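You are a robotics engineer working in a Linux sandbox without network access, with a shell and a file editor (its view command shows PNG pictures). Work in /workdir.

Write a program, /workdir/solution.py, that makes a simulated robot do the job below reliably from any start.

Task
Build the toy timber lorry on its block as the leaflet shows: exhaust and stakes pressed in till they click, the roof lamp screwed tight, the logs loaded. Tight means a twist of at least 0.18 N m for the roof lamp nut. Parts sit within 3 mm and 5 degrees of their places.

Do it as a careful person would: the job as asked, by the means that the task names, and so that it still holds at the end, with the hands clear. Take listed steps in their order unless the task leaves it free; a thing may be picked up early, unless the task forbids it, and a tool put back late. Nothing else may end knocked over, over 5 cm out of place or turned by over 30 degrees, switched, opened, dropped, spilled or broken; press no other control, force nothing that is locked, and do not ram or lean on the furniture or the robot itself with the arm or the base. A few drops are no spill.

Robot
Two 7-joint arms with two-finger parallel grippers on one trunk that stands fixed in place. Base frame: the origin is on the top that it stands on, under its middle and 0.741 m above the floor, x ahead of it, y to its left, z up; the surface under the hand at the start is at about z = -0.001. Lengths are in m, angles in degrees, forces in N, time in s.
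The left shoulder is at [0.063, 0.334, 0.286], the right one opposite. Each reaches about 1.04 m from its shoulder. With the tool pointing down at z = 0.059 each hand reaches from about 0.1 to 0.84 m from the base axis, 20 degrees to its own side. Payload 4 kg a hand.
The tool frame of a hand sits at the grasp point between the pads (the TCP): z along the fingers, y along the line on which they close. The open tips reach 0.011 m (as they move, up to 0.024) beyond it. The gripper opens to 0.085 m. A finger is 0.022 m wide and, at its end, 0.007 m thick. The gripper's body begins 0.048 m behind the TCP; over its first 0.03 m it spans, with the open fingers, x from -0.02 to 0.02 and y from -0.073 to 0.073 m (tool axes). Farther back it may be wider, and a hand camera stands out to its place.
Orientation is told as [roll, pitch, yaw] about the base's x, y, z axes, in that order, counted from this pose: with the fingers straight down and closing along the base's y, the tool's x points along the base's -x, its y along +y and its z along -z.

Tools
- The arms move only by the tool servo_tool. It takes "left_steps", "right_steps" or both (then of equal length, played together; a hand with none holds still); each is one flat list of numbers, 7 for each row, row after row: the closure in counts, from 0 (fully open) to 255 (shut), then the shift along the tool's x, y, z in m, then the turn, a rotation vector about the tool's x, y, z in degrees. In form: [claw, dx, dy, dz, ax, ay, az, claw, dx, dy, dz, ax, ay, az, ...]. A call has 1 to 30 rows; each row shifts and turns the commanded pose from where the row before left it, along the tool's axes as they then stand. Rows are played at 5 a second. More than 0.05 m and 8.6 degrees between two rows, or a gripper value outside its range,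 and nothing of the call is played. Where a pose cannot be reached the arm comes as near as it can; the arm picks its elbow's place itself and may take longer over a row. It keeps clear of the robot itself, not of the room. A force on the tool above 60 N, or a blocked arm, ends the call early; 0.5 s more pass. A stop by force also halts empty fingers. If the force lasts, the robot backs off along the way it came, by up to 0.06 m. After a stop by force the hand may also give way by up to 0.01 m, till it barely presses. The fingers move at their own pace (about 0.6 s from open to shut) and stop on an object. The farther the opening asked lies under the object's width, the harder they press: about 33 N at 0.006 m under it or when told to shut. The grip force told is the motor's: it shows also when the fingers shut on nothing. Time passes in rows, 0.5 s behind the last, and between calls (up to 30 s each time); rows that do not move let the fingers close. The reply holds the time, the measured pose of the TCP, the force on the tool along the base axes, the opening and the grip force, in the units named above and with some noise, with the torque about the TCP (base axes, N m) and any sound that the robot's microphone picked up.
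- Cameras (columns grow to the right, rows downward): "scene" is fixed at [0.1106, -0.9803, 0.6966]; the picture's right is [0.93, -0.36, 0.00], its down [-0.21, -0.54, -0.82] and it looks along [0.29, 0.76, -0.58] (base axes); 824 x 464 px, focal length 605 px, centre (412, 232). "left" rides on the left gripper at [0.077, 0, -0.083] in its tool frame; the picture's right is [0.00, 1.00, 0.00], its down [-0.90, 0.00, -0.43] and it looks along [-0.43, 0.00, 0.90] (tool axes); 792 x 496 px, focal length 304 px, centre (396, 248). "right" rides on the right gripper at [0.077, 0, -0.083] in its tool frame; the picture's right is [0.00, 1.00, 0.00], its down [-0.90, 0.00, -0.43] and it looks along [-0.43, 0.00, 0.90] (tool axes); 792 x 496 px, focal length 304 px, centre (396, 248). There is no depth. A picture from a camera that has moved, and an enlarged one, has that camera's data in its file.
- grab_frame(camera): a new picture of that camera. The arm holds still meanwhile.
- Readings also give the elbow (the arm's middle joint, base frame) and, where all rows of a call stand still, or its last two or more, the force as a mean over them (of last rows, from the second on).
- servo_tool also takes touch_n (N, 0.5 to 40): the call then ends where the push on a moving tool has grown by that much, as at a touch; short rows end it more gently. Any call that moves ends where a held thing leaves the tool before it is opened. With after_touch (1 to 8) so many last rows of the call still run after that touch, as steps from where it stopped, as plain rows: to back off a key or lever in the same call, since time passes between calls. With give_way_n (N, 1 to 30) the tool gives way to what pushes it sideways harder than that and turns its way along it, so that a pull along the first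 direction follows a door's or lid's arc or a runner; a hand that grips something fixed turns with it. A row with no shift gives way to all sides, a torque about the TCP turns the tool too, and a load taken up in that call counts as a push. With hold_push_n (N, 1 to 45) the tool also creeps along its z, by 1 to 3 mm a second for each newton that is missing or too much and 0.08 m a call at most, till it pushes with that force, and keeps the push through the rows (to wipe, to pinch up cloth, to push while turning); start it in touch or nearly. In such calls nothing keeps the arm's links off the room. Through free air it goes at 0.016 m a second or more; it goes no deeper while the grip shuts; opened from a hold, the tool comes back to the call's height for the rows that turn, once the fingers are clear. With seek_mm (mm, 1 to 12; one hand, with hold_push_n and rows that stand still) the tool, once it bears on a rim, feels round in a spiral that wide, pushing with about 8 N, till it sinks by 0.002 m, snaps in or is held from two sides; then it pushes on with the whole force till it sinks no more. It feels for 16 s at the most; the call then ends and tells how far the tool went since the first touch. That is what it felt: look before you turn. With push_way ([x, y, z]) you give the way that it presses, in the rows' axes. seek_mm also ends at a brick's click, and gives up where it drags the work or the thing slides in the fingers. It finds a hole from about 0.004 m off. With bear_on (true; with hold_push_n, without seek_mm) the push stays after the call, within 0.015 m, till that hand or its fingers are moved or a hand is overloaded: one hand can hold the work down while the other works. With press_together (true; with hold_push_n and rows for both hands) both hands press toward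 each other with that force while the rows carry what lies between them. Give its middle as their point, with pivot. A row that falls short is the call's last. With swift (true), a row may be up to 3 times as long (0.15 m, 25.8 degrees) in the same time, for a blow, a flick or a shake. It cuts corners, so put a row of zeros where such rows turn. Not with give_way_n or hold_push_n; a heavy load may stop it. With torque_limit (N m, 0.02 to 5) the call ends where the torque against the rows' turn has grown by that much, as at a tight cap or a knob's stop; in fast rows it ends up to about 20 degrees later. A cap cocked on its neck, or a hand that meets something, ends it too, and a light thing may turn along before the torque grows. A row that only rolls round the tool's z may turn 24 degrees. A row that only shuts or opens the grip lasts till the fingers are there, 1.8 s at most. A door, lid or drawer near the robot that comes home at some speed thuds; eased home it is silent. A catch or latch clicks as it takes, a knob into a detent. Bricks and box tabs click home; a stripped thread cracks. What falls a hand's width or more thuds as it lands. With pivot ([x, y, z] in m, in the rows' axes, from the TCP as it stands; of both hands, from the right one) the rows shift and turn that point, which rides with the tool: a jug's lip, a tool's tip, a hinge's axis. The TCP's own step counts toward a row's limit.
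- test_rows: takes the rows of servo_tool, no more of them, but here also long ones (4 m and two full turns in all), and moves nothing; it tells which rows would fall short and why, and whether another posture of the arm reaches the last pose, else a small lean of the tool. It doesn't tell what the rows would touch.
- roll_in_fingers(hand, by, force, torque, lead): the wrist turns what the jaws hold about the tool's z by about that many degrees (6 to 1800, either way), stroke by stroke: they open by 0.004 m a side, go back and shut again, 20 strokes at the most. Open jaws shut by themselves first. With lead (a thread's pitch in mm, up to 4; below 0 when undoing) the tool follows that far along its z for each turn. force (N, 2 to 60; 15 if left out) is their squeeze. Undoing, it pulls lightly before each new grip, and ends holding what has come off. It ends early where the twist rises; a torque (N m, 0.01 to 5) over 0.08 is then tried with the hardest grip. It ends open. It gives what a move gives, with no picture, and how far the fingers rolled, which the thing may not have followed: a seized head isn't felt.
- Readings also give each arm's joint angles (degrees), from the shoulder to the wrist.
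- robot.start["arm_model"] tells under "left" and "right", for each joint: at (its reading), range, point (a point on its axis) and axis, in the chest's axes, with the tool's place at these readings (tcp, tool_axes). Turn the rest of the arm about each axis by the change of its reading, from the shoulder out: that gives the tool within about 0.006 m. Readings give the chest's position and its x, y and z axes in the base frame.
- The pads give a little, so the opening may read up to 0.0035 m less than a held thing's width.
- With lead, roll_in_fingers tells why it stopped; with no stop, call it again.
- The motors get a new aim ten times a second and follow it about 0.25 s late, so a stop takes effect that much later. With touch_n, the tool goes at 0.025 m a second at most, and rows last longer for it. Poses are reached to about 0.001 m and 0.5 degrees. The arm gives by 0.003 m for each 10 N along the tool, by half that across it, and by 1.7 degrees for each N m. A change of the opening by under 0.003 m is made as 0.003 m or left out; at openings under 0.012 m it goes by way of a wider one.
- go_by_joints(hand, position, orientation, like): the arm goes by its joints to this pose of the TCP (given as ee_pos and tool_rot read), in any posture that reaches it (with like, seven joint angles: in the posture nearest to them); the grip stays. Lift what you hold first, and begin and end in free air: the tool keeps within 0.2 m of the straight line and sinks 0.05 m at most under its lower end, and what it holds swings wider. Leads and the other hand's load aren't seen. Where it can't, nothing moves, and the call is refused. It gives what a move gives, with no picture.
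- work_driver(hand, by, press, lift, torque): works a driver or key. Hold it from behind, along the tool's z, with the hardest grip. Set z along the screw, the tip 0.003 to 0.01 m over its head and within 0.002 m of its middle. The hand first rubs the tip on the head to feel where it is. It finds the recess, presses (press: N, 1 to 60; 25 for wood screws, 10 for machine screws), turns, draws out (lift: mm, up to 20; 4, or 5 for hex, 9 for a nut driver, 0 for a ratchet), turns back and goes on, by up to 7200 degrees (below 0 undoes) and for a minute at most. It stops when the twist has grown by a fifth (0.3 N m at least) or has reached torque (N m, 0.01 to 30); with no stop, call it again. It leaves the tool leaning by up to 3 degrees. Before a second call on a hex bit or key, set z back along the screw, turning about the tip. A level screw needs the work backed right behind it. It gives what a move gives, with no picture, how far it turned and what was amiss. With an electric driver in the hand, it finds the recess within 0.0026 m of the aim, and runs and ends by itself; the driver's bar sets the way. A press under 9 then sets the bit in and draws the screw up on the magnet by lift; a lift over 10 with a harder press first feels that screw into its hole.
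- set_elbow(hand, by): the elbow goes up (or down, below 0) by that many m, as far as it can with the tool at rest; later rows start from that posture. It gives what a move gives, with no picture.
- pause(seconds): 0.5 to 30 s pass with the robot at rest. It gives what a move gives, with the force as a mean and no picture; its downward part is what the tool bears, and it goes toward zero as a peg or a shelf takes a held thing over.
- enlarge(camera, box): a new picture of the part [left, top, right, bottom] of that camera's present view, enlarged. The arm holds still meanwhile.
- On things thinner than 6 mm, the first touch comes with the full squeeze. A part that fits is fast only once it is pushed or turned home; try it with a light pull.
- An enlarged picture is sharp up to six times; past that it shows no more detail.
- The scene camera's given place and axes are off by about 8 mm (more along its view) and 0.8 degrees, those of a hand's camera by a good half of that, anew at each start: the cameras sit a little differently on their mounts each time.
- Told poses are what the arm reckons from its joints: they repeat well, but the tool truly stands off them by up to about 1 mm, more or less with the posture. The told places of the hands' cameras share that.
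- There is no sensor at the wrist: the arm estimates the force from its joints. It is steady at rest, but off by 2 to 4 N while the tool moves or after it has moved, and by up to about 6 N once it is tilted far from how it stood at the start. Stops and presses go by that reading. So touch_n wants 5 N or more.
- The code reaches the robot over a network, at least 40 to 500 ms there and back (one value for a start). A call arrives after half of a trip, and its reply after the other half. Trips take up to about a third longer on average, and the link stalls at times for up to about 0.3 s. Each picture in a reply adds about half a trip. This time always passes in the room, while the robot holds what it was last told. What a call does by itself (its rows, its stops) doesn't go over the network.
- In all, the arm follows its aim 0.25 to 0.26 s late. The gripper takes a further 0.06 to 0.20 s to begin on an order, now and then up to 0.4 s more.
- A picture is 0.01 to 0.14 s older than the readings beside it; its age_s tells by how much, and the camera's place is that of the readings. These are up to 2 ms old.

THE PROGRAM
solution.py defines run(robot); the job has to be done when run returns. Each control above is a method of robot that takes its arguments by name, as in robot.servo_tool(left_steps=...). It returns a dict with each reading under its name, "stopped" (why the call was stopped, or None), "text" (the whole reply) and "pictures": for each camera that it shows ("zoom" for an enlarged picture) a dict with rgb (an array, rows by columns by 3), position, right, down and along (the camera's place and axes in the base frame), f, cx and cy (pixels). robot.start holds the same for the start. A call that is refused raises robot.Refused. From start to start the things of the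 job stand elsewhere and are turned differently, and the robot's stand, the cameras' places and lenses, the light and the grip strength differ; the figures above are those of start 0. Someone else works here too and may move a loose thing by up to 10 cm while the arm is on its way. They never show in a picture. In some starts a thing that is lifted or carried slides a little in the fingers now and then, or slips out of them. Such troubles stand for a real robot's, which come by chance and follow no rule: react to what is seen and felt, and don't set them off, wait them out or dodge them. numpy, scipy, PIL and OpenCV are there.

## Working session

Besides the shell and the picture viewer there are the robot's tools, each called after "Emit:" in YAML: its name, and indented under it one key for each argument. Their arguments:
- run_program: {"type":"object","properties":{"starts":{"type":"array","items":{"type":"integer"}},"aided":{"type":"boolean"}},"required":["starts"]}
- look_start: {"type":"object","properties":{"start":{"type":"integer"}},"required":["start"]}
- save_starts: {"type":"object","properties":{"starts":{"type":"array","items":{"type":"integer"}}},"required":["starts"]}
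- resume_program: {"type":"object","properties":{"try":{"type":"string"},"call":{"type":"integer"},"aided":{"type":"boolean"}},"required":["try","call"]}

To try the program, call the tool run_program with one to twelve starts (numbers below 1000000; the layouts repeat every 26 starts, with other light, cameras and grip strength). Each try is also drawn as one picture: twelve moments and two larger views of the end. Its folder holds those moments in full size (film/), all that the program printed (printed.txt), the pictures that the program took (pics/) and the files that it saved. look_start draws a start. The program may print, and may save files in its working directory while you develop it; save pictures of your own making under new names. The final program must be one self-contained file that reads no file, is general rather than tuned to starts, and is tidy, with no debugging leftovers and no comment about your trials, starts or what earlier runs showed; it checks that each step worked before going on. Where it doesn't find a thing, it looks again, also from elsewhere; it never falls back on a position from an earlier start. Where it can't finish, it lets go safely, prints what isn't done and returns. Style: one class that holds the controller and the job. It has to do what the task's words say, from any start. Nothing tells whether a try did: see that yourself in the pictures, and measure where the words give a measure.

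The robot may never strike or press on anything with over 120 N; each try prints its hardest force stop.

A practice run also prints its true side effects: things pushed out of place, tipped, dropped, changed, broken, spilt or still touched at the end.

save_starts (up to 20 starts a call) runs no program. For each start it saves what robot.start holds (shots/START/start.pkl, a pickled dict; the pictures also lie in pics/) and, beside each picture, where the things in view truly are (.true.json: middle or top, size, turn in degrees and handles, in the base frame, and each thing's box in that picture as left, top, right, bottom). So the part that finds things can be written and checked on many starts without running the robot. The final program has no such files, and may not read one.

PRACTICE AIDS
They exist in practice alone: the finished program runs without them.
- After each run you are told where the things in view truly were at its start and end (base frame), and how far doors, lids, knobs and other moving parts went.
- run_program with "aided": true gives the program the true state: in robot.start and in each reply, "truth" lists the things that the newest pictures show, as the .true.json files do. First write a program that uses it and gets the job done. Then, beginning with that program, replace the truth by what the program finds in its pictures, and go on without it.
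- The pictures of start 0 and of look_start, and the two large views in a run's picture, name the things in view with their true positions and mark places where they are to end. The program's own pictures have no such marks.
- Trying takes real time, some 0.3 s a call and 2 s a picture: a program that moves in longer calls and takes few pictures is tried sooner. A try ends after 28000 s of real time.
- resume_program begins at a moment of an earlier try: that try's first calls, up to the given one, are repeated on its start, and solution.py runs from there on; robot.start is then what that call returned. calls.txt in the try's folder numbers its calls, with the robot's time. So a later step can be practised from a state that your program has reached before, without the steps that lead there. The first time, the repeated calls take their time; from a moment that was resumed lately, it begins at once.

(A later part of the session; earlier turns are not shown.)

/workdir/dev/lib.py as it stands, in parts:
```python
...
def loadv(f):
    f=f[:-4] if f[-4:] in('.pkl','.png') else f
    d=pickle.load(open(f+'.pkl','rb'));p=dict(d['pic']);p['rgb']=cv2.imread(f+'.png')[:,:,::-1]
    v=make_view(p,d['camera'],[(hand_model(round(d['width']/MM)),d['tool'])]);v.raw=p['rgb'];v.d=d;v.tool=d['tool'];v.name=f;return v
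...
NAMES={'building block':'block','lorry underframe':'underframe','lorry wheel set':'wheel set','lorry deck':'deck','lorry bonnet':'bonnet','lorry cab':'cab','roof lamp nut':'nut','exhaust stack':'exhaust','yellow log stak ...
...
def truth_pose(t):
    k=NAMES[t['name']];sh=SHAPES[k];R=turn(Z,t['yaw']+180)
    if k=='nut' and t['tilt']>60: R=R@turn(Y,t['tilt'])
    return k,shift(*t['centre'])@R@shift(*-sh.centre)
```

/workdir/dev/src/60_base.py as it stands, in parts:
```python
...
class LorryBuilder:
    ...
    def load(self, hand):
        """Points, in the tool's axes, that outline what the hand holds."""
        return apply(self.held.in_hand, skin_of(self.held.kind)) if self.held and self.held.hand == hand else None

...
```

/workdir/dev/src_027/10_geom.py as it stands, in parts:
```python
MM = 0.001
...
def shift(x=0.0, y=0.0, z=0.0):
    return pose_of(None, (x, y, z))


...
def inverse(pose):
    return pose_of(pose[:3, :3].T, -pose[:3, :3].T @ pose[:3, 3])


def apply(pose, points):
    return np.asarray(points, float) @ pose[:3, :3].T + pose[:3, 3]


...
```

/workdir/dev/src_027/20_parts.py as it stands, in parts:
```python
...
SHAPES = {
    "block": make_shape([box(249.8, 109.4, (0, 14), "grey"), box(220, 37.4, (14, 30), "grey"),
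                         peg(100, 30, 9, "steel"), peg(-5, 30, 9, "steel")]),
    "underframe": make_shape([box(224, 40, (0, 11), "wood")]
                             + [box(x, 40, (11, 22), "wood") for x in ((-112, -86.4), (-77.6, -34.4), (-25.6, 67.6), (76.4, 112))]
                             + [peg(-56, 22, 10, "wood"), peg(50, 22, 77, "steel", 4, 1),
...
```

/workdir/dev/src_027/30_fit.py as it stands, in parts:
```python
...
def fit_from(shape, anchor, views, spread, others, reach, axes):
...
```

```bash
cd /workdir/dev/src; cat 70_job* 90_dev* main.py final.py drop2.py
```

```text
    # ------------------------------------------------------------ choosing a grip

    def stances(self, hand, tools, lift, most_lean=60):
        """A first cost for each of an array of tool poses: infinite where the arm cannot hold it or lift from it."""
        lean = np.degrees(np.arccos(np.clip(-tools[..., 2, 2], -1, 1)))
        slope = np.degrees(np.arcsin(np.clip(np.abs(tools[..., 2, 1]), 0, 1)))
        cost, possible = np.full(lean.shape, np.inf), (lean < most_lean + 2) & (slope < 36)
        if possible.any():
            joints, margin = posture(self.arms[hand], [tools[possible], raised(tools[possible], lift)])
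            cost[possible] = np.where(margin.min(axis=0) > 4, strain(joints, margin).max(axis=0), np.inf)
        for other, pose in self.avoided:
            if other == hand:
                cost[(np.abs(tools[..., :3, 3] - pose[:3, 3]).max(axis=-1) < 0.02)
                     & (np.abs(tools[..., :3, :3] - pose[:3, :3]).max(axis=(-1, -2)) < 0.25)] = np.inf
        return cost + 4 * lean / most_lean + slope / 5

    def crowding(self, hand, tool, width, opening, bodies):
        """A cost for how little room the hand has on its way to a tool pose; infinite where it would touch."""
        gap = self.room_for(hand, tool, width, bodies, far=6 * MM)
        for lift in (0, 0.012, 0.03, 0.06, 0.1):
            if gap > 0.8 * MM:
                gap = min(gap, self.room_for(hand, backed(tool, lift), opening, bodies, far=6 * MM))
        return 0.1 * (6 - gap / MM) ** 2 if gap > 0.8 * MM else np.inf

    def best_stance(self, hand, tools, costs, width, plays, bodies, limit):
        """The cheapest of the tool poses, room included: its cost, its index and the opening for the fingers."""
        best = (limit, None, None)
        for i in np.argsort(costs)[:40]:
            for rank, play in enumerate(plays):
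                if costs[i] + rank * 0.7 < best[0]:
                    cost = costs[i] + rank * 0.7 + self.crowding(hand, tools[i], width, min(width + play, OPEN), bodies)
                    if cost < best[0]:
                        best = (cost, i, min(width + play, OPEN))
        return best

    def plan(self, thing, wish, hands=HANDS, near=None, bodies=None):
        """The best hand and grip to take a part up and put it at one of the wished poses, or None.

        For a rough wish a makeshift will do, and a part that lies aslant may be gripped as if it lay more nearly level.
        """
        grips, bodies, spins = grips_of(thing.kind), bodies or self.bodies(thing), symmetries(thing.kind)
        level = unspun(thing.kind, squared(thing.kind, thing.pose), thing.pose)
        shares = (0, 0.35, 0.65, 1) if wish.rough and offset(level, thing.pose)[1] > 4 else (0,)
        poses = np.concatenate([nudged(thing.pose, share * difference(level, thing.pose)) @ spins for share in shares])
        picks, puts = poses @ grips.poses[:, None], wish.goals @ grips.poses[:, None]
        detour = 0 if near is None else (np.abs(picks - near) @ (0.5, 0.5, 0.5, 10)).sum(axis=-1)
        options, askew = [], np.repeat(shares, len(spins))
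        for hand in hands:
            pick_costs = self.stances(hand, picks, 0.07) + detour + MAKESHIFT * askew
            useful = np.flatnonzero(np.isfinite(pick_costs).any(axis=1) & (wish.rough | (grips.costs < MAKESHIFT)))
            put_costs = self.stances(hand, puts[useful], wish.lift, wish.lean) + wish.costs
            for g, costs in zip(useful, put_costs):
                own = grips.costs[g] + 0.3 * (hand in self.parked)
                options.append((own + pick_costs[g].min() + costs.min(), own, hand, g, pick_costs[g], costs))
        best = SimpleNamespace(cost=1000.0)
        for count, (least, own, hand, g, pick_costs, put_costs) in enumerate(sorted(options, key=lambda option: option[0])):
            if least > best.cost - 0.05 or count > (60 if best.cost < 1000 else 400):
                break
            width, model = grips.widths[g], hand_model(round(grips.widths[g] / MM) + 7)
            if clearance(apply(grips.poses[g], model.points), model.radii, [(thing.shape, np.eye(4))]) < 2.4 * MM:
                continue
            pick_costs[(askew > 0) & ~holds(thing, picks[g], width)] += 3 * MAKESHIFT
            pick, i, opening = self.best_stance(hand, picks[g], pick_costs, width, (0.014, 7 * MM), bodies,
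                                                best.cost - own - put_costs.min())
            if i is not None:
                put, j, _ = self.best_stance(hand, puts[g], put_costs, width, (6 * MM,), bodies, best.cost - own - pick)
                if j is not None:
                    best = SimpleNamespace(cost=own + pick + put, hand=hand, grip=grips.poses[g], width=width, opening=opening,
                                           tool=picks[g, i], goal=wish.goals[j])
        self.log("plan", thing.kind, *([best.hand, "%.1f" % best.cost, "grip", pp(best.grip), "pick", pp(best.tool), "put", pp(best.goal @ best.grip), round(best.opening / MM)] if best.cost < 1000 else ["NONE"]))  #DBG
        return best if best.cost < 1000 else None

    def seat(self, step):
        """Where the step's part belongs, going by the part that takes it."""
        return self.of_kind(step.host)[0].pose @ shift(*step.place - np.array(ORIGINS[step.host]) * MM)

    def seat_wish(self, step):
        """The poses at which the step's part may be let go; a log may roll the last bit down beside its neighbour."""
        drops, spins = np.array([0, 4, 8, 11, 13, 16] if step.kind == "log" else [0]), symmetries(step.kind)
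        spins = spins[::3] if step.kind == "log" else spins
        return SimpleNamespace(goals=np.concatenate([raised(self.seat(step), drop * MM) @ spins for drop in drops]),
                               costs=np.repeat(drops / 3, len(spins)), lift=step.depth + 0.02, rough=False,
                               lean={"nut": 1, "stake": 45, "exhaust": 45}.get(step.kind, 60))

    def righting(self, pose, bodies):
        """A cost for reaching a part that lies on its side with the hand leaning toward the part's top."""
        heading = np.degrees(np.arctan2(pose[1, 2], pose[0, 2]))
        place = apply(pose, 0.04 * Z) + 0.03 * Z
        tools = np.array([tool_pose(place, heading, 45), tool_pose(place, heading + 180, -45)])
        return min(self.best_stance(hand, tools, self.stances(hand, tools, 0.04), 0.03, (0,), bodies, 20)[0] for hand in HANDS)

    def rest_wish(self, thing, count, spins):
        """Poses at which a part can be laid down on a bare piece of the board, the right way up for choice.

        The more often a part has been tried, the more freely its place is chosen.
        """
        cell, bodies, dice = 5 * MM, self.bodies(thing), np.random.default_rng(abs(thing.tries))
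        ticks = [np.arange(-half - cell, half + 2 * cell, cell) for half in BOARD_SIZE / 2]
        spots = apply(self.board, grid(*ticks, [0]))
        bare = np.abs(top_of(bodies, spots) - spots[:, 2]) < MM
        room = cv2.distanceTransform(np.uint8(bare).reshape(len(ticks[0]), -1), cv2.DIST_L2, 3) * cell
        goals, costs, face_costs = [], [], (70 * (thing.kind in PRESS_FITS), 70, 30, 30, 30, 30)
        for face, yaw in grid(RESTS[thing.kind], range(0, 360, 30)):
            rest = turn(Z, yaw) @ resting(thing.shape, FACES[face])
            least = cv2.erode(room, footprint(thing.shape, rest, cell), borderType=cv2.BORDER_CONSTANT, borderValue=0).ravel()
            prices = np.where(least > 0.01, np.maximum(0.05 - least, 0) * 150, np.inf) + face_costs[face]
            prices += np.linalg.norm((spots - MIDDLE)[:, :2], axis=1) * 10 + dice.uniform(0, 4) * max(thing.tries - 1, 0)
            for _ in range(count):
                i = prices.argmin()
                goal = shift(*spots[i]) @ pose_of(self.board[:3, :3]) @ rest
                sideways = face > 1 and thing.kind not in LOOSE_FITS and np.isfinite(prices[i])
                goals.append(goal @ spins)
                costs += [prices[i] + (self.righting(goal, bodies) if sideways else 0)] * len(spins)
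                prices[np.linalg.norm(spots - spots[i], axis=1) < 0.12] = np.inf
        return SimpleNamespace(goals=np.concatenate(goals), costs=np.array(costs), lift=0.05, rough=True, lean=60)

    # ------------------------------------------------------------ taking a part up

    def go_to(self, hand, tool):
        """Travels to a pose that the plan needs; where the arm cannot, later plans keep away from it."""
        try:
            self.travel(hand, tool)
        except Unreached:
            self.avoided.append((hand, tool))
            raise

    def free(self, hand, tool, room=0.012):
        return (posture(self.arms[hand], tool)[1] > 4
                and self.room_for(hand, tool, self.width(hand), self.bodies(), self.load(hand)) > room)

    def hover_over(self, thing, hand, tool):
        """A pose over the grip from which the hand's camera sees the part."""
        top = apply(thing.pose, thing.shape.box)[:, 2].max()
        for height in (0.045, 0.03, 0.015):
            hover = backed(tool, max(min(top, tool[2, 3] + 0.04) + height + finger_reach(self.width(hand)) - tool[2, 3], 0.04))
            if posture(self.arms[hand], hover)[1] > 4:
                break
        return hover

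    def side_view(self, thing, hand, tool):
        """A view of a part from beside the line of the grip, with the hand turned as for the grip."""
        heart, span = apply(thing.pose, thing.shape.heart), max(0.21, 2.6 * thing.shape.size)
        poses = [pose_of(tool[:3, :3], heart - tool[:3, :3] @ (far * span * unit(SIGHT + (x, y, 0)) + self.mounts[hand][:3, 3]))
                 for far in (1, 1.3) for x, y in ((0, 0.4), (0, -0.4), (0.2, 0), (-0.25, 0.4), (-0.25, -0.4))]
        for pose in poses:
            if self.free(hand, pose, 0.02):
                self.go_to(hand, pose)
                self.settle()
                return self.photograph(hand, self.around(thing))
        return self.look_at(heart, span, self.around(thing), hands=[hand])

    def approach(self, thing, wish):
        """Looks closely at a part and brings a hand over it; tells the plan, or None where no grip serves the wish."""
        plan = self.plan(thing, wish)
        if plan is None:
            return None
        hand = plan.hand
        self.set_fingers(hand, plan.opening)
        views = [self.side_view(thing, hand, plan.tool)]
        self.locate(thing, views)
        if not thing.clear and thing.kind == "bonnet":
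            self.inspect(thing, views)
        for _ in range(4):
            near, plan = plan.tool, self.plan(thing, wish, [hand], plan.tool)
            if plan is None and len(views) == 1:
                self.inspect(thing, views)
                plan = self.plan(thing, wish, [hand], near)
            if plan is None:
                return None
            hover = self.hover_over(thing, hand, plan.tool)
            if len(views) > 1 and self.arrived(hand, hover, 0.02, 12):
                return plan
            self.go_to(hand, hover)
            self.settle()
            views = [views[0], self.photograph(hand, self.around(thing))]
            self.locate(thing, views, 6 * MM)
            if not thing.clear:
                self.inspect(thing, views)
        raise Trouble(f"the {thing.kind} does not keep still")

    def take(self, thing, wish):
        """Grips a part so that the wish can be met, and lifts it; tells the plan, or None."""
        plan = self.approach(thing, wish)
        if plan is None:
            return None
        hand = plan.hand
        if abs(self.width(hand) - plan.opening) > 2 * MM:
            self.set_fingers(hand, plan.opening)
        self.follow(hand, [backed(plan.tool, 0.035)], 0.012, 4)
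        stopped = self.follow(hand, [backed(plan.tool, 0.03), backed(plan.tool, 8 * MM)], 4 * MM, touch_n=8)
        stopped = stopped or self.follow(hand, [plan.tool], 2.5 * MM, touch_n=8)
        if not stopped and not self.arrived(hand, plan.tool, 1.5 * MM, 1.5):
            self.log("  short", pp(inverse(plan.tool) @ self.tool(hand)))  #DBG
            stopped = self.follow(hand, [plan.tool], 2.5 * MM, touch_n=8)
        if not self.arrived(hand, plan.tool, 2.5 * MM):
            self.log("  short", pp(inverse(plan.tool) @ self.tool(hand)))  #DBG
            self.avoided += [] if "force" in (stopped or "") else [(hand, plan.tool)]
            self.follow(hand, [backed(self.tool(hand), 0.06)], 0.015)
            raise Trouble(f"the fingers do not get down to the {thing.kind}")
        self.set_fingers(hand, 0)
        self.log("gripped", thing.kind, "width %.1f of %.1f" % (self.width(hand) / MM, plan.width / MM), "off", pp(inverse(plan.tool) @ self.tool(hand)), self.reading[hand + "_grip_force"])  #DBG
        if abs(self.width(hand) - plan.width) > 5 * MM:
            self.set_fingers(hand, plan.opening)
            self.follow(hand, [backed(self.tool(hand), 0.06)], 0.015)
            raise Trouble(f"the fingers have not got the {thing.kind}")
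        missed = inverse(self.tool(hand)) @ plan.tool
        thing.in_hand, thing.width, thing.hand = shift(missed[0, 3], 0, missed[2, 3]) @ inverse(plan.grip), plan.width, hand
        self.held = thing
        self.lift(hand)
        return plan

    def lift(self, hand):
        """Lifts the held part straight up, until it is over all that stands under or through it."""
        start, thing = self.tool(hand), self.held
        body = apply(start @ thing.in_hand, grid(*map(np.arange, thing.shape.low, thing.shape.high + 4 * MM, [4 * MM] * 3)))
        rise = np.clip(top_of(self.bodies(), body).max() + 0.012 - body[:, 2].min(), 0.04, 0.16)
        self.follow(hand, [raised(start, 0.015)], 5 * MM)
        self.check_hold(hand)
        self.follow(hand, [raised(start, rise)], 0.012)
        self.check_hold(hand)

    def check_hold(self, hand):
        """Notices a part that has slipped out of the fingers, and looks for it."""
        thing = self.held
        if thing and thing.hand == hand and self.width(hand) < thing.width - 6 * MM:
            self.held, near = None, self.tool(hand)[:3, 3]
            self.log("DROPPED", thing.kind, near)  #DBG
            self.follow(hand, [raised(self.tool(hand), 0.05)], 0.015)
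            self.set_fingers(hand, 0.06)
            self.lose(thing, near)
            raise Trouble(f"the {thing.kind} slipped out")

    def fit_in_hand(self, view):
        """Fits the held part to a view and notes how it lies in the hand.

        The outline of a small round part tells little of its distance, so that is taken to slide only up or down.
        """
        thing, tool, small = self.held, view.tool, self.held.kind in UPRIGHTS
        up = backed(tool, 1)[:3, 3] - tool[:3, 3]
        axes = np.c_[np.cross(tool[:3, 1], up), tool[:3, 1], up]
        spread = [0.1 * MM, 0.3 * MM, MM, 0.3, 0.2, 0.3] if small else [2 * MM, 0.3 * MM, 2 * MM, 1, 4, 1]
        found = fit(thing.shape, tool @ thing.in_hand, [view], spread, reach=2 * MM, axes=axes)
        if found.share < 0.7:
            poses = [tool @ turn(Y, angle) @ thing.in_hand for angle in np.arange(-12, 13) * min(0.15 / thing.shape.size, 2)]
            shifts = grid([0] if small else np.arange(-12, 13), [0], np.arange(-16, 9)) * MM @ axes.T
            slid = fit(thing.shape, best_match(thing.shape, poses, shifts, [view], 1.2 * MM)[0], [view], spread, reach=2 * MM, axes=axes)
            found = slid if slid.share > found.share + 0.12 * small else found
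        self.log("in hand", thing.kind, pp(inverse(tool) @ found.pose @ inverse(thing.in_hand)), "%.2f" % found.share)  #DBG
        if found.share > 0.45:
            thing.in_hand = unspun(thing.kind, inverse(tool) @ found.pose, thing.in_hand)
        return found.share > 0.45

    def let_go(self, hand, rise=0.07):
        thing, self.held = self.held, None
        thing.pose = self.tool(hand) @ thing.in_hand
        self.set_fingers(hand, thing.width + 6 * MM)
        self.follow(hand, [backed(self.tool(hand), 0.03)], 8 * MM)
        self.follow(hand, [raised(self.tool(hand), rise - 0.03)], 0.02)


import pickle,time
np.set_printoptions(precision=3,suppress=True,linewidth=200)
def pp(T): return '(%s | %s)'%(' '.join('%.1f'%x for x in T[:3,3]*1e3),' '.join('%.1f'%x for x in Rotation.from_matrix(T[:3,:3]).as_euler('xyz',degrees=True)))
import warnings;warnings.filterwarnings('ignore',message='Gimbal')
NAMES={'building block':'block','lorry underframe':'underframe','lorry wheel set':'wheel set','lorry deck':'deck','lorry bonnet':'bonnet','lorry cab':'cab','roof lamp nut':'nut','exhaust stack':'exhaust','yellow log stake':'stake','toy log':'log'}
class Dev(LorryBuilder):
    def __init__(s,robot):
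        s.logf=open('log.txt','w');s.nview=0;s.ncall=0;s.truth={};s.t0=time.time()
        super().__init__(robot);s.note_truth(robot.start)
    def log(s,*a): print('[%d %.0fs c%.0f]'%(s.ncall,s.reading['clock'],time.process_time()),*a,file=s.logf,flush=True)
    def note_truth(s,r):
        for t in r.get('truth') or []:
            s.truth[(t['name'],tuple(t['centre']))]=t
        if r.get('truth'): s.lasttruth=r['truth']
    def log_call(s,name,args,reply):
        s.ncall+=1;s.note_truth(reply)
        extra=reply['text'].split('clock')[0].strip()
        if 'heard' in reply['text']: s.log('  HEARD',[r for r in reply['text'].splitlines() if 'heard' in r])
        if name not in('enlarge','grab_frame') and (reply.get('stopped') or len(extra)>60) and 'as much as was asked' not in extra: s.log('  >',name,'|',str(reply.get('stopped') or extra)[:200].replace('the force on the tool changed by as much as was asked; the commanded pose now lies on the row\'s line, as far along as the tool got','TOUCH').split('; the commanded')[0])
    def save(s,name,picture,**k):
        cv2.imwrite(name+'.png',picture['rgb'][:,:,::-1])
        pickle.dump(dict(pic={a:b for a,b in picture.items() if a!='rgb'},read={a:b for a,b in s.reading.items() if a not in('pictures','text','arm_model')},truth=getattr(s,'lasttruth',None),**k),open(name+'.pkl','wb'))
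    def log_view(s,hand,picture,view):
        view.n=s.nview;s.save('v%03d'%s.nview,picture,camera=view.camera,tool=view.tool,hand=hand,width=s.width(hand));s.nview+=1
    def log_pads(s,hand,picture): s.save('pads_%s%d'%(hand,s.ncall),picture,hand=hand)
    def error(s,thing,pose=None):
        pose=thing.pose if pose is None else pose;c=apply(pose,thing.shape.centre)
        T=[t for t in s.truth.values() if NAMES.get(t['name'])==thing.kind]
        if not T: return ''
        t=min(T,key=lambda t:np.linalg.norm(c-t['centre']))
        return 'err %s yaw %.0f tilt %s'%(((c-t['centre'])*1e3).round(1),(np.degrees(np.arctan2(pose[1,0],pose[0,0]))-t['yaw'])%360-180,t['tilt'])

def run(robot):
    b=Dev(robot)
    try: b.build()
    except Exception:
        import traceback;b.log(traceback.format_exc());print('CRASH')
    finally: pickle.dump(list(b.truth.values()),open('truth.pkl','wb'))


def run(robot):
    LorryBuilder(robot).build()

class Dropper(Dev):
    """drops parts right over the lorry"""
    def __init__(s,robot):
        super().__init__(robot)
        s.rng=np.random.default_rng(int(abs(robot.start['pictures']['left']['f'])*1e3))
        s.todrop=set(s.rng.choice(POOL,NDROP,replace=False).tolist());s.log('WILL DROP',sorted(s.todrop))
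    def sight_seat(s,hand,step,views):
        i=sum(bool(st.part) for st in s.steps)
        if i in s.todrop and (views or s.rng.random()<.6):
            s.todrop.discard(i)
            s.follow(hand,[shift(*s.rng.normal(0,.008,2),.01)@s.tool(hand)])
            s.log('FORCED DROP',s.held.kind,pp(s.tool(hand)@s.held.in_hand))
            s.set_fingers(hand,s.held.width+.006);s.follow(hand,[raised(s.tool(hand),.05)]);s.set_fingers(hand,0)
        return super().sight_seat(hand,step,views)
NDROP,POOL=5,list(range(16))
def run(robot):
    b=Dropper(robot)
    try: b.build()
    except Exception:
        import traceback;b.log(traceback.format_exc());print('CRASH')
    finally: pickle.dump(list(b.truth.values()),open('truth.pkl','wb'))
```

```bash
cd /workdir/dev/src; cat 75_mount*
```

```text
    def held_view(self, hand, points):
        """A view of the held part together with the given points."""
        self.settle()
        self.check_hold(hand)
        thing = self.held
        thing.pose = self.tool(hand) @ thing.in_hand
        view = self.photograph(hand, np.r_[self.around(thing, 0.012), points])
        thing.clear = self.fit_in_hand(view)
        view.covers.append((thing.shape, view.tool @ thing.in_hand))
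        return view

    def feel_down(self, hand, tool, start, end=-2.5 * MM, force=6):
        """Lowers the tool from one height over a pose toward another; tells the height at which it comes to bear."""
        self.follow(hand, [raised(tool, start + 2 * MM)], 4 * MM, 2)
        self.follow(hand, [raised(tool, start)], 1.2 * MM, 2)
        heights = [start]
        while heights[-1] > end:
            heights.append(heights[-1] - (3 * MM if 0.014 < heights[-1] < start - 0.018 else MM))
        self.follow(hand, [raised(tool, height) for height in heights[1:]], touch_n=force)
        self.check_hold(hand)
        self.log("  down", pp(inverse(tool) @ self.tool(hand)), self.reading[hand + "_contact_force"])  #DBG
        return self.tool(hand)[2, 3] - tool[2, 3]

    def put_down(self):
        """Lays the held part down on a bare piece of the board."""
        thing, hand = self.held, self.held.hand
        self.lift(hand)
        wish = self.rest_wish(thing, 3, symmetries(thing.kind))
        for _ in range(8):
            tools = wish.goals @ inverse(thing.in_hand)
            costs = self.stances(hand, tools, wish.lift) + wish.costs
            for fall in (0, 6 * MM, 0.015, 0.03):
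                _, i, _ = self.best_stance(hand, raised(tools, fall), costs, thing.width, (6 * MM,), self.bodies(), np.inf)
                if i is not None:
                    break
            else:
                break
            goal = wish.goals[i]
            self.log("put down at", pp(goal), "tool", pp(tools[i]))  #DBG
            site = apply(goal, grid(*np.linspace(thing.shape.low - 0.01, thing.shape.high + 0.01, 9).T))
            site[:, 2] = self.board[2, 3]
            try:
                self.go_to(hand, raised(tools[i], 0.05))
            except Unreached:
                site = None
            if site is not None:
                view = self.held_view(hand, site)
                seen = site[in_sight(view, site, self.screens())]
                if (np.abs(hues_at(view, seen) - view.mat)[:, 1] > 0.12).sum() <= 0.08 * len(seen):
                    self.feel_down(hand, goal @ inverse(thing.in_hand), 8 * MM if thing.clear else 0.045, -6 * MM)
                    thing.clear = False
                    return self.let_go(hand)
            wish.costs[np.linalg.norm(wish.goals[:, :2, 3] - goal[:2, 3], axis=1) < 0.05] = np.inf
        self.follow(hand, [raised(self.tool(hand), self.board[2, 3] - self.tool(hand)[2, 3])], 4 * MM, touch_n=6)
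        thing.clear = False
        self.let_go(hand)

    def clear_way(self, thing, wish):
        """Lays aside a loose part that keeps the hand from meeting the wish for this one."""
        loose = [other for other in self.things if not other.placed and other is not thing]
        plan = self.plan(thing, wish, bodies=self.bodies(thing, *loose))
        for other in loose if plan else []:
            if any(np.isinf(self.crowding(plan.hand, tool, plan.width, plan.opening, [(other.shape, other.pose)]))
                   for tool in (plan.tool, plan.goal @ plan.grip)) and self.lay_anew(other):
                return True
        return False

    def lay_anew(self, thing):
        """Takes a part up in any way and lays it down where, and as, it is easier to grip."""
        if self.take(thing, self.rest_wish(thing, 2, symmetries(thing.kind)[::9])):
            self.put_down()
            return True
        return False

    def touch_top(self, hand, tool):
        """Sets the shut fingertips down at a tool pose, and tells whether they bear on something there."""
        self.go_to(hand, raised(tool, 0.035))
        self.set_fingers(hand, 0)
        return self.feel_down(hand, tool, 0.015, -7 * MM) > -4 * MM

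    def leave_top(self, hand):
        self.follow(hand, [raised(self.aims[hand], 0.06)], 0.01)
        self.set_fingers(hand, 0.05)

    def drag_out(self, thing):
        """Rolls or drags a part away from what it lies against, with the shut fingertips on its top; tells if there was room."""
        bodies, skin = self.bodies(thing), apply(thing.pose, skin_of(thing.kind))
        spots = self.ground(self.around(thing, 0.05)).reshape(-1, 3)
        walls = spots[top_of(bodies, spots) > skin[:, 2].min() + 3 * MM]
        top = apply(thing.pose, thing.shape.heart)
        top[2] = max(top_of([(thing.shape, thing.pose)], top[None])[0], top[2])
        sides = [unit(side * axis * (1, 1, 0)) for axis in thing.pose[:3, :3].T if abs(axis[2]) < 0.7 for side in (1, -1)]
        way = min(sides, key=lambda way: np.exp(-cdist((skin + 0.014 * way)[:, :2], walls[:, :2]) / 0.01).sum() - way @ (MIDDLE - top))
        choices = grid((0, 180), (0, -15, 15, -30, 30), (0, -0.2, 0.2))
        along = np.cross(Z, way) * np.ptp(skin @ np.cross(Z, way))
        tools = np.array([tool_pose(top - 7 * MM * way + aside * along, np.degrees(np.arctan2(way[1], way[0])) + flip, 0, roll)
                          @ shift(z=-finger_reach(0) - abs(roll) * 0.12 * MM) for flip, roll, aside in choices])
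        stroke = shift(*0.028 * way)
        bodies += [(shape, inverse(stroke) @ pose) for shape, pose in bodies]
        for hand in sorted(HANDS, key=lambda hand: self.stances(hand, tools, 0.04).min()):
            i = self.best_stance(hand, tools, self.stances(hand, tools, 0.04) + 5 * np.abs(choices[:, 2]), 0, (0,), bodies, np.inf)[1]
            if i is not None:
                self.log("drag", thing.kind, hand, pp(tools[i]), way)  #DBG
                self.set_fingers(hand, 0)
                if self.touch_top(hand, tools[i]):
                    self.follow(hand, [stroke @ self.aims[hand]], 1.5 * MM, hold_push_n=6)
                self.leave_top(hand)
                thing.pose = shift(*0.014 * way) @ thing.pose
                self.inspect(thing)
                return True
        return False

    def fetch(self, step):
        """Takes up a part for the step and tells the plan; None if something had to be found or moved first."""
        wish = self.seat_wish(step)
        loose = sorted((thing for thing in self.of_kind(step.kind) if not thing.placed),
                       key=lambda thing: (thing.tries, offset(thing.pose, self.seat(step))[0]))
        block = self.of_kind("block")[0]
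        if not loose:
            return self.search(step.kind, block.pose[:3, 3])
        loose = [thing for thing in loose
                 if np.isfinite(top_of([(block.shape, block.pose)], apply(thing.pose, [thing.shape.heart]))[0])] or loose
        for thing in loose:
            thing.tries += 1
            plan = self.take(thing, wish)
            if plan:
                return plan
        for thing in loose:
            self.inspect(thing)
            plan = self.take(thing, wish)
            if plan or self.clear_way(thing, wish) or self.lay_anew(thing):
                return plan
        if not any(self.clear_way(thing, self.rest_wish(thing, 2, symmetries(thing.kind)[::9])) or self.drag_out(thing)
                   for thing in loose):
            raise Trouble(f"the {step.kind} lies where no hand can grip it")

    # ------------------------------------------------------------ putting a part on the lorry

    def fit_lorry(self, views, host="block", reach=0.03):
        """Fits the block with what is built on it, and then the part that takes the next one."""
        built, block = [thing for thing in self.things if thing.placed], self.of_kind("block")[0]
        whole = merged([(block.shape, np.zeros(3))] + [(step.part.shape, step.place) for step in self.steps
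                                                       if step.part and step.kind not in LOOSE_FITS])
        others, level = self.screens(*built), [5 * MM, 5 * MM, 0.5 * MM, 0.1, 0.1, 3]
        screens = others + [(thing.shape, thing.pose) for thing in built if thing.kind in LOOSE_FITS]
        found = fit(whole, block.pose, views, level, screens, 3 * MM)
        if found.share < 0.68:
            poses = [block.pose @ turn(Z, angle * reach / 0.03) for angle in range(-10, 11)]
            start = best_match(whole, poses, square(reach, reach / 20), views, reach / 15, others, 150)[0]
            found = max(found, fit(whole, start, views, level, others, reach / 10), key=lambda one: one.share - 0.1 * (one is not found))
        self.log("lorry", pp(inverse(block.pose) @ found.pose), "%.2f" % found.share)  #DBG
        if found.share < 0.5:
            return False
        moved = found.pose @ np.linalg.inv(block.pose)
        for thing in built:
            thing.pose = moved @ thing.pose
        if host != "block":
            host = self.of_kind(host)[0]
            host.pose = fit(host.shape, block.pose @ shift(*np.array(ORIGINS[host.kind]) * MM), views,
                            [0.4 * MM, 0.4 * MM, 0.1 * MM, 0.05, 0.05, 0.3], self.screens(host), MM).pose
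            self.log("host", host.kind, pp(inverse(block.pose) @ host.pose))  #DBG
        return True

    def lorry_views(self, span, count=2):
        """Views of the whole lorry from either side."""
        block = self.of_kind("block")[0]
        points = apply(block.pose, corners((-0.45 * span, -0.25 * span, 0), (0.45 * span, 0.25 * span, 0.14)))
        ways = [unit(block.pose[:3, :3] @ way) for way in ((0.15, 0.5, -1), (-0.15, -0.5, -1))]
        return [self.look_at(apply(block.pose, 0.06 * Z), span, points, way=way) for way in ways[:count]]

    def find_lorry(self):
        for span in (0.36, 0.5):
            if self.fit_lorry(self.lorry_views(span), reach=span - 0.3):
                self.block_lost = False
                return
        raise Trouble("the block is nowhere to be seen")

    def seating(self, step, spin):
        """The tool pose that seats the held part, aimed at the mouth of its seat."""
        return raised(self.seat(step) @ shift(z=step.depth) @ spin @ inverse(self.held.in_hand), -step.depth)

    def sight_seat(self, hand, step, views):
        views = views + [self.held_view(hand, apply(self.seat(step), corners((-0.045, -0.04, 0), (0.045, 0.04, 0.01))))]
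        if not self.held.clear:
            raise Trouble(f"the {step.kind} is not to be seen in the hand")
        if not self.fit_lorry(views, step.host):
            self.block_lost = True
            raise Trouble("the block is not where it was")
        return views

    def line_up(self, hand, step, spin):
        """Brings the held part over its seat by sight, and tells the tool pose that seats it."""
        above, views = step.depth + 0.012, []
        hover = raised(self.seating(step, spin), above)
        asides = [raised(shift(*(hover[:3, :2] @ way) * (1, 1, 0)) @ hover, up) for up in (0.015, 0.05)
                  for way in ((-0.03, 0.06), (-0.03, -0.06), (0, 0.06), (0, -0.06), (-0.06, 0))]
        for pose in [pose for pose in asides if self.free(hand, pose)][:1]:
            self.go_to(hand, pose)
            views = self.sight_seat(hand, step, [])
        for _ in range(4):
            self.go_to(hand, raised(self.seating(step, spin), above))
            self.sight_seat(hand, step, views)
            tool = self.seating(step, spin)
            if self.room_for(hand, tool, self.held.width, self.bodies()) < -MM:
                break
            if self.arrived(hand, raised(tool, above), 4 * MM, 3):
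                return tool
        raise Trouble(f"the {step.kind} lies badly in the fingers")

    def centred(self, hand, tool, height, way):
        """Feels to either end of the play that the bolt has in the held part, and tells the tool pose midway."""
        ends = []
        for side in (1, -1):
            self.follow(hand, [raised(shift(*side * 2.5 * MM * way) @ tool, height)], MM)
            ends.append((self.tool(hand) - tool)[:3, 3] @ way)
        self.log("  walls", np.array(ends) / MM)  #DBG
        return shift(*np.mean(ends) * way) @ tool

    def peck(self, hand, step, tool, enough, count):
        """Lowers the held part into its seat; where it catches, tries again a little to the side. Tells if it got in."""
        along, across = self.seat(step)[:3, :2].T
        around = [np.sqrt(k) * 0.6 * MM * turn(Z, 137.5 * k)[:3, 0] for k in range(count)]
        asides, lowest, start = list(around), np.inf, step.depth + 3 * MM
        while asides:
            aside = shift(*asides.pop(0)) @ tool
            height = self.feel_down(hand, aside, start)
            if height < enough:
                return True
            start = height + 3 * MM
            if height < min(lowest, step.depth) - 4 * MM:
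                tool, asides, lowest = aside, list(around), height
                if step.depth > 0.05 and abs(step.depth - THREAD - height) < 4 * MM:
                    tool = self.centred(hand, tool, start, along)
                    asides = [y * MM * across for y in (0, 0.5, -0.5, 0, 0.9, -0.9, 0.3, -0.3, 1.3, -1.3) * 2]
        return False

    def touch_rim(self, hand, step, tool):
        """Feels for the face beside a seat's mouth, and tells the tool pose, corrected along the camera's line of sight, or None."""
        thing, seat = self.held, self.seat(step)
        ways = [unit(tool[:3, 1] * (side, side, 0)) for side in (1, -1)]
        way = max(ways, key=lambda way: self.room_for(hand, raised(shift(*4 * MM * way) @ tool, step.depth), thing.width,
                                                      self.bodies(), far=3 * MM) - MM * way @ seat[:3, 1] * np.sign(step.place[1]))
        error = self.feel_down(hand, shift(*4 * MM * way) @ tool, step.depth + 5 * MM, step.depth - 7 * MM) - step.depth
        sight = apply(thing.in_hand, np.zeros(3)) - self.mounts[hand][:3, 3]
        sight = tool[:3, :3] @ sight
        self.log("  rim error %.1f" % (error / MM))  #DBG
        self.follow(hand, [raised(self.tool(hand), 3 * MM)])
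        if abs(error) > 6 * MM:
            return None
        return shift(*sight / min(sight[2], -0.7 * np.linalg.norm(sight)) * error) @ tool

    def trim(self, hand, tool, way):
        """Shifts the tool along a level line until its reading agrees with the pose."""
        for _ in range(3):
            error = (tool - self.tool(hand))[:3, 3] @ way
            self.log("  trim %.1f" % (error / MM))  #DBG
            if abs(error) > 0.5 * MM:
                self.follow(hand, [shift(*error * way) @ self.aims[hand]], MM)

    def insert(self, hand, step, spin):
        """Lowers the held part into its seat, or a press fit or the nut into its mouth; tells the tool pose that seats it."""
        for count in (7, 12, 18):
            tool, enough = self.line_up(hand, step, spin), 4.5 * MM
            if step.kind in UPRIGHTS:
                tool, enough = self.touch_rim(hand, step, tool), step.depth - 2 * MM
            got_in = tool is not None and self.peck(hand, step, tool, enough, count)
            if step.kind not in SPINS:
                self.held_view(hand, np.zeros((0, 3)))
                metres, degrees = offset(self.tool(hand) @ self.held.in_hand, self.seat(step))
                got_in = metres < (5 if got_in else 2.5) * MM and degrees < 2
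            if got_in:
                return tool
            self.lift(hand)
        raise Trouble(f"the {step.kind} does not go into its seat")

    def push_in(self, hand, tool):
        """Pushes the held press fit down until it clicks or slides in the fingers."""
        at = raised(self.aims[hand], tool[2, 3] - self.aims[hand][2, 3])
        for beyond in (4, 7, 10, 13, 16):
            if self.clicked() or self.tool(hand)[2, 3] < tool[2, 3] - 2.5 * MM:
                break
            self.follow(hand, [raised(at, -beyond * MM)], 1.5 * MM)
            self.log("  push", beyond, pp(inverse(tool) @ self.tool(hand)), self.reading[hand + "_contact_force"], self.heard)  #DBG
        self.follow(hand, [raised(at, self.tool(hand)[2, 3] - at[2, 3])], 4 * MM)

    def clicked(self):
        return "snap" in self.heard or "click" in self.heard

    def press_top(self, thing):
        """Presses on a part that stands in its hole with the shut fingertips, harder each time until it clicks."""
        top = apply(thing.pose, thing.shape.high * Z) + finger_reach(0) * Z
        hand, tools = thing.hand, np.array([tool_pose(top, yaw) for yaw in range(0, 360, 10)])
        costs = self.stances(hand, tools, 0.04) + np.abs(tools - self.tool(hand)).sum(axis=(1, 2)) / 4
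        _, i, _ = self.best_stance(hand, tools, costs, 0, (0,), self.bodies(thing), np.inf)
        if i is None:
            return
        if self.touch_top(hand, tools[i]):
            for force in (25, 35, 45):
                if not self.clicked():
                    self.follow(hand, [self.aims[hand]] * 8, hold_push_n=force)
                    self.log("  press", force, pp(inverse(tools[i]) @ self.tool(hand)), self.reading[hand + "_contact_force"], self.heard)  #DBG
        self.leave_top(hand)

    def screw_down(self, hand):
        """Turns the nut, which stands on the bolt's tip, until it has twice withstood the twist; tells whether it did."""
        thing, self.held = self.held, None
        start, turned, stops = self.tool(hand), 0.0, 0
        for _ in range(10):
            reply = self.command("roll_in_fingers", hand=hand, by=90 if stops else 720, force=20, torque=TWIST, lead=PITCH / MM)
            self.log("ROLL", pp(inverse(start) @ self.tool(hand)), self.width(hand), reply.get("fingers rolled"))  #DBG
            turned += abs(reply.get("fingers rolled", 0))
            stops = stops + 1 if "twist" in (reply["stopped"] or "") else 0
            if stops == 2 or "nothing" in (reply["stopped"] or ""):
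                break
            self.set_fingers(hand, thing.width + 9 * MM)
            sunk = min(turned / 360 * PITCH, 8 * MM)
            self.follow(hand, [raised(unspun("nut", start, self.tool(hand)), -sunk)], 2 * MM)
        thing.in_hand = inverse(self.tool(hand)) @ raised(start, -8 * MM) @ thing.in_hand
        self.held = thing
        return stops == 2

    def sits(self, step, thing, views):
        """Whether the views show the part at the step's place."""
        seat = self.seat(step)
        found = fit(thing.shape, seat, views, [2 * MM, 2 * MM, 0.7 * MM, 2, 2, 2], self.screens(thing), 3 * MM)
        pose = unspun(thing.kind, found.pose, seat)
        self.log("SITS", thing.kind, pp(inverse(seat) @ pose), "%.2f" % found.share)  #DBG
        return found.share > (0.45 if thing.kind == "log" else 0.55) and all(np.less(offset(pose, seat), (2.6 * MM, 4)))

    def confirm(self, step, thing):
        """Checks by sight that a part is at its place: from where the hand is, and in doubt from both sides."""
        self.settle()
        if not self.sits(step, thing, [self.photograph(thing.hand, self.around(thing, 0.03))]):
            views = self.lorry_views(0.28)
            if not (self.fit_lorry(views, step.host) and self.sits(step, thing, views)):
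                self.locate(thing, views, 0.02)
                raise Trouble(f"the {thing.kind} has not stayed at its place")

    def mount(self, step):
        """Fetches the step's part, puts it in its place and checks it."""
        if self.block_lost:
            self.find_lorry()
        plan = self.fetch(step)
        if plan is None:
            return
        thing, hand, self.heard, step.doubt = self.held, plan.hand, "", None
        tool = self.insert(hand, step, inverse(self.seat(step)) @ plan.goal)
        if step.kind in PRESS_FITS:
            self.push_in(hand, tool)
        elif step.kind == "log":
            self.trim(hand, tool, self.seat(step)[:3, 0])
        elif step.kind == "nut" and not self.screw_down(hand):
            step.doubt = "it did not get tight"
        self.let_go(hand)
        thing.pose, thing.tries = self.seat(step), -1
        if step.kind in PRESS_FITS and not self.clicked():
            self.press_top(thing)
            step.doubt = None if self.clicked() else "it did not click"
        if step.kind not in PRESS_FITS or step.doubt:
            self.confirm(step, thing)
        step.part, thing.placed = thing, True

    # ------------------------------------------------------------ the job

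    def persist(self, action, done, tries):
        """Repeats an action, with the hands emptied first, until it is done."""
        for _ in range(tries):
            if done():
                break
            try:
                if self.held:
                    self.put_down()
                action()
            except (Trouble, ValueError) as trouble:
                self.log("TROUBLE", trouble, "" if isinstance(trouble, Trouble) else __import__("traceback").format_exc())  #DBG
                self.trouble = str(trouble)
        return done()

    def get_ready(self):
        """Sets up the cameras and finds the block and the parts."""
        self.things = []
        self.wake()
        self.survey()
        for kind in COUNTS:
            self.persist(lambda: self.search(kind, self.board[:3, 3]), lambda: not self.missing(kind), self.missing(kind))
        for block in self.of_kind("block"):
            self.inspect(block)
            block.placed = True

    def build(self):
        if self.persist(self.get_ready, lambda: any(thing.placed for thing in self.things), 3):
            for step in self.steps:
                self.log("=== STEP", step.kind, step.place)  #DBG
                if not self.persist(lambda: self.mount(step), lambda: step.part, 12):
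                    step.doubt = self.trouble
                    break
        self.persist(lambda: [self.park(hand) for hand in HANDS], lambda: len(self.parked) == 2, 4)
        if self.steps[-1].part:  #DBG
            views = self.lorry_views(0.28); self.fit_lorry(views); [self.sits(step, step.part, views) for step in self.steps]; [self.park(hand) for hand in HANDS]  #DBG
        self.report()

    def report(self):
        undone = [f"{step.kind} ({step.doubt})" if step.doubt else step.kind for step in self.steps if step.doubt or not step.part]
        print("Not done: " + ", ".join(undone) if undone else "The lorry is built and loaded.")
```

```bash
cd /workdir/dev; cat t47.py; cat lib.py | head -50; ls ../runs | tail -40
```

```text
# lengthwise accuracy of log fits on close views, for several sets of slides
from lib import *
rng=np.random.default_rng(0);R={}
for run in sys.argv[1:]:
  for f in sorted(glob.glob(f'../runs/{run}*/v*.pkl')):
    d=pickle.load(open(f,'rb'));T=[t for t in d['truth'] or [] if t['name'] in NAMES]
    if d['read']['clock']<900: continue
    for t in T:
        if t['name']!='toy log': continue
        loc=apply(inverse(d['tool']),t['centre'])
        if np.linalg.norm(loc[:2])>.03 or loc[2]>.13: continue
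        held=loc[2]<.035;v=loadv(f);P=truth_pose(t)[1];others=[(SHAPES[k],Q) for k,Q in (truth_pose(o) for o in T if o is not t)]
        cat='held' if held else 'lorry' if t['centre'][2]>.05 else 'loose'
        for name,s0 in (('near',rng.uniform(-2,2)),('far',rng.choice([-1,1])*rng.uniform(5,11))):
          for sl in ((0,-3,3),range(-12,13,3)):
            F=max((fit_from(SHAPES['log'],P@shift((s0+s)*MM),[v],[2*MM,2*MM,.7*MM,2,2,2],others,2*MM if held else 3*MM,None) for s in sl),key=lambda f:f.support)
            e=(inverse(P)@F.pose)[0,3]/MM;R.setdefault((cat,name,len(sl)),[]).append(e)
            if name=='near' and len(sl)>3 and abs(e)>3: print(f[8:-4],cat,'%.1f %.2f'%(e,F.share))
for k in sorted(R): a=np.abs(R[k]);print(k,len(a),'median %.1f >2: %d >3: %d >5: %d'%(np.median(a),(a>2).sum(),(a>3).sum(),(a>5).sum()))
import sys,pickle,glob,os,time
exec(''.join(open(f).read() for f in sorted(glob.glob('/workdir/dev/src/[0-8]*.py'))))
np.set_printoptions(precision=2,suppress=True,linewidth=190)
def loadv(f):
    f=f[:-4] if f[-4:] in('.pkl','.png') else f
    d=pickle.load(open(f+'.pkl','rb'));p=dict(d['pic']);p['rgb']=cv2.imread(f+'.png')[:,:,::-1]
    v=make_view(p,d['camera'],[(hand_model(round(d['width']/MM)),d['tool'])]);v.raw=p['rgb'];v.d=d;v.tool=d['tool'];v.name=f;return v
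def overlay(v,bodies,others=(),im=None,col=(255,255,0),r=7):
    im=np.ascontiguousarray(v.raw[:,:,::-1]).copy() if im is None else im
    for sh,T in bodies:
        own,px,n,sc=edge_samples(v,sh,T,others,3000)
        for p in px: cv2.circle(im,tuple(int(round(a*8)) for a in p),r,col,-1,cv2.LINE_AA,3)
    return im
def sheet(ims,cols,sc,out='/workdir/dev/m.png'):
    h=max(i.shape[0] for i in ims);w=max(i.shape[1] for i in ims)
    ims=[cv2.copyMakeBorder(i,0,h-i.shape[0],0,w-i.shape[1],0) for i in ims]
    ims=ims+[np.zeros_like(ims[0])]*(-len(ims)%cols)
    M=np.vstack([np.hstack(ims[i:i+cols]) for i in range(0,len(ims),cols)])
    cv2.imwrite(out,cv2.resize(M,None,fx=sc,fy=sc,interpolation=cv2.INTER_AREA))
def tri(*obs):
    A=np.zeros((3,3));b=np.zeros(3)
    for v,px in obs:
        d=unit(rays_through(v,px));P=np.eye(3)-np.outer(d,d);A+=P;b+=P@v.camera[:3,3]
    return np.linalg.solve(A,b)
def rtool(r,h):
    a=r[h+'_tool_rot'];return tool_pose(r[h+'_ee_pos'],a[2],a[1],a[0])
def pp(T): return '%s %s'%((T[:3,3]*1e3).round(1),Rotation.from_matrix(T[:3,:3]).as_euler('xyz',degrees=True).round(1))
import json
NAMES={'building block':'block','lorry underframe':'underframe','lorry wheel set':'wheel set','lorry deck':'deck','lorry bonnet':'bonnet','lorry cab':'cab','roof lamp nut':'nut','exhaust stack':'exhaust','yellow log stake':'stake','toy log':'log'}
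def shot_truth(s):
    seen={}
    for f in sorted(glob.glob(f'/workdir/shots/{s}/pics/*.true.json')):
        for t in json.load(open(f))['things']: seen[(t['name'],tuple(t['centre']))]=t
    return list(seen.values())
def true_board(T):
    st=[t for t in T if 'stake' in t['name']];ex=[t for t in T if 'exhaust' in t['name']]
    if len(st)==4: R=turn(Z,st[0]['yaw']);return shift(*np.mean([t['centre'] for t in st],0))@R@shift(-.251,.095,-.027)
    return shift(*ex[0]['centre'])@turn(Z,ex[0]['yaw'])@shift(.3,-.122,-.040)
def survey_views(run): return [loadv(f) for f in sorted(glob.glob(run+'/v00[0-5].pkl'))]
def run_truth(run,s):
    T={(t['name'],tuple(t['centre'])):t for t in shot_truth(s%26)} if not os.path.exists(run+'/truth.pkl') else {}
    if os.path.exists(run+'/truth.pkl'): T={(t['name'],tuple(t['centre'])):t for t in pickle.load(open(run+'/truth.pkl','rb'))}
    return list(T.values())
def truth_pose(t):
    k=NAMES[t['name']];sh=SHAPES[k];R=turn(Z,t['yaw']+180)
    if k=='nut' and t['tilt']>60: R=R@turn(Y,t['tilt'])
    return k,shift(*t['centre'])@R@shift(*-sh.centre)
025_start24
025_start25
025_start4
026_start16
027_start27
027_start29
027_start31
027_start33
027_start35
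027_start42
028_start28
028_start30
028_start31
028_start32
028_start34
028_start35
028_start36
028_start37
028_start38
028_start39
028_start40
028_start41
029_start43
029_start44
029_start45
029_start46
029_start47
029_start48
029_start49
029_start50
029_start51
029_start52
029_start53
029_start57
030_start53
030_start54
030_start55
030_start56
030_start57
030_start58
```

```bash
cd /workdir/dev; cat > t48.py <<'E'
# lengthwise accuracy of log fits with a preference for small slides
from lib import *
rng=np.random.default_rng(0);R={}
for run in sys.argv[1:]:
  for f in sorted(glob.glob(f'../runs/{run}*/v*.pkl')):
    d=pickle.load(open(f,'rb'));T=[t for t in d['truth'] or [] if t['name'] in NAMES]
    if d['read']['clock']<900: continue
    for t in T:
        if t['name']!='toy log': continue
        loc=apply(inverse(d['tool']),t['centre'])
        if np.linalg.norm(loc[:2])>.03 or loc[2]>.13: continue
        held=loc[2]<.035;v=loadv(f);P=truth_pose(t)[1];others=[(SHAPES[k],Q) for k,Q in (truth_pose(o) for o in T if o is not t)]
        cat='held' if held else 'lorry' if t['centre'][2]>.05 else 'loose'
        for name,s0 in (('near',rng.uniform(-2,2)),('far',rng.choice([-1,1])*rng.uniform(5,11))):
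          sl=list(range(-12,13,3))
          Fs=[fit_from(SHAPES['log'],P@shift((s0+s)*MM),[v],[2*MM,2*MM,.7*MM,2,2,2],others,2*MM if held else 3*MM,None) for s in sl]
          for k in (0,.1,.2,.4,.8):
            F=max(zip(Fs,sl),key=lambda f:f[0].support-k*max(abs(f[1])-3,0))[0]
            R.setdefault((cat,name,k),[]).append((inverse(P)@F.pose)[0,3]/MM)
for k in sorted(R): a=np.abs(R[k]);print(k,len(a),'median %.1f >2: %d >3: %d >5: %d'%(np.median(a),(a>2).sum(),(a>3).sum(),(a>5).sum()))
E
time python t48.py 030 025 2>&1 | tail -32
```

```text
('held', 'far', 0) 111 median 0.3 >2: 1 >3: 0 >5: 0
('held', 'far', 0.1) 111 median 0.3 >2: 1 >3: 0 >5: 0
('held', 'far', 0.2) 111 median 0.3 >2: 1 >3: 0 >5: 0
('held', 'far', 0.4) 111 median 0.3 >2: 1 >3: 0 >5: 0
('held', 'far', 0.8) 111 median 0.4 >2: 2 >3: 1 >5: 1
('held', 'near', 0) 111 median 0.3 >2: 1 >3: 0 >5: 0
('held', 'near', 0.1) 111 median 0.3 >2: 1 >3: 0 >5: 0
('held', 'near', 0.2) 111 median 0.3 >2: 1 >3: 0 >5: 0
('held', 'near', 0.4) 111 median 0.3 >2: 1 >3: 0 >5: 0
('held', 'near', 0.8) 111 median 0.3 >2: 1 >3: 0 >5: 0
('loose', 'far', 0) 58 median 0.6 >2: 0 >3: 0 >5: 0
('loose', 'far', 0.1) 58 median 0.6 >2: 0 >3: 0 >5: 0
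('loose', 'far', 0.2) 58 median 0.6 >2: 0 >3: 0 >5: 0
('loose', 'far', 0.4) 58 median 0.6 >2: 0 >3: 0 >5: 0
('loose', 'far', 0.8) 58 median 0.6 >2: 0 >3: 0 >5: 0
('loose', 'near', 0) 58 median 0.5 >2: 0 >3: 0 >5: 0
('loose', 'near', 0.1) 58 median 0.5 >2: 0 >3: 0 >5: 0
('loose', 'near', 0.2) 58 median 0.5 >2: 0 >3: 0 >5: 0
('loose', 'near', 0.4) 58 median 0.5 >2: 0 >3: 0 >5: 0
('loose', 'near', 0.8) 58 median 0.5 >2: 0 >3: 0 >5: 0
('lorry', 'far', 0) 164 median 0.4 >2: 8 >3: 6 >5: 4
('lorry', 'far', 0.1) 164 median 0.4 >2: 8 >3: 6 >5: 4
('lorry', 'far', 0.2) 164 median 0.4 >2: 9 >3: 6 >5: 4
('lorry', 'far', 0.4) 164 median 0.4 >2: 9 >3: 6 >5: 4
('lorry', 'far', 0.8) 164 median 0.4 >2: 13 >3: 9 >5: 7
('lorry', 'near', 0) 164 median 0.4 >2: 14 >3: 12 >5: 6
('lorry', 'near', 0.1) 164 median 0.4 >2: 13 >3: 11 >5: 5
('lorry', 'near', 0.2) 164 median 0.4 >2: 13 >3: 10 >5: 4
('lorry', 'near', 0.4) 164 median 0.4 >2: 10 >3: 7 >5: 2
('lorry', 'near', 0.8) 164 median 0.4 >2: 10 >3: 7 >5: 2
real	1m24.920s
user	1m24.049s
sys	0m0.546s
```

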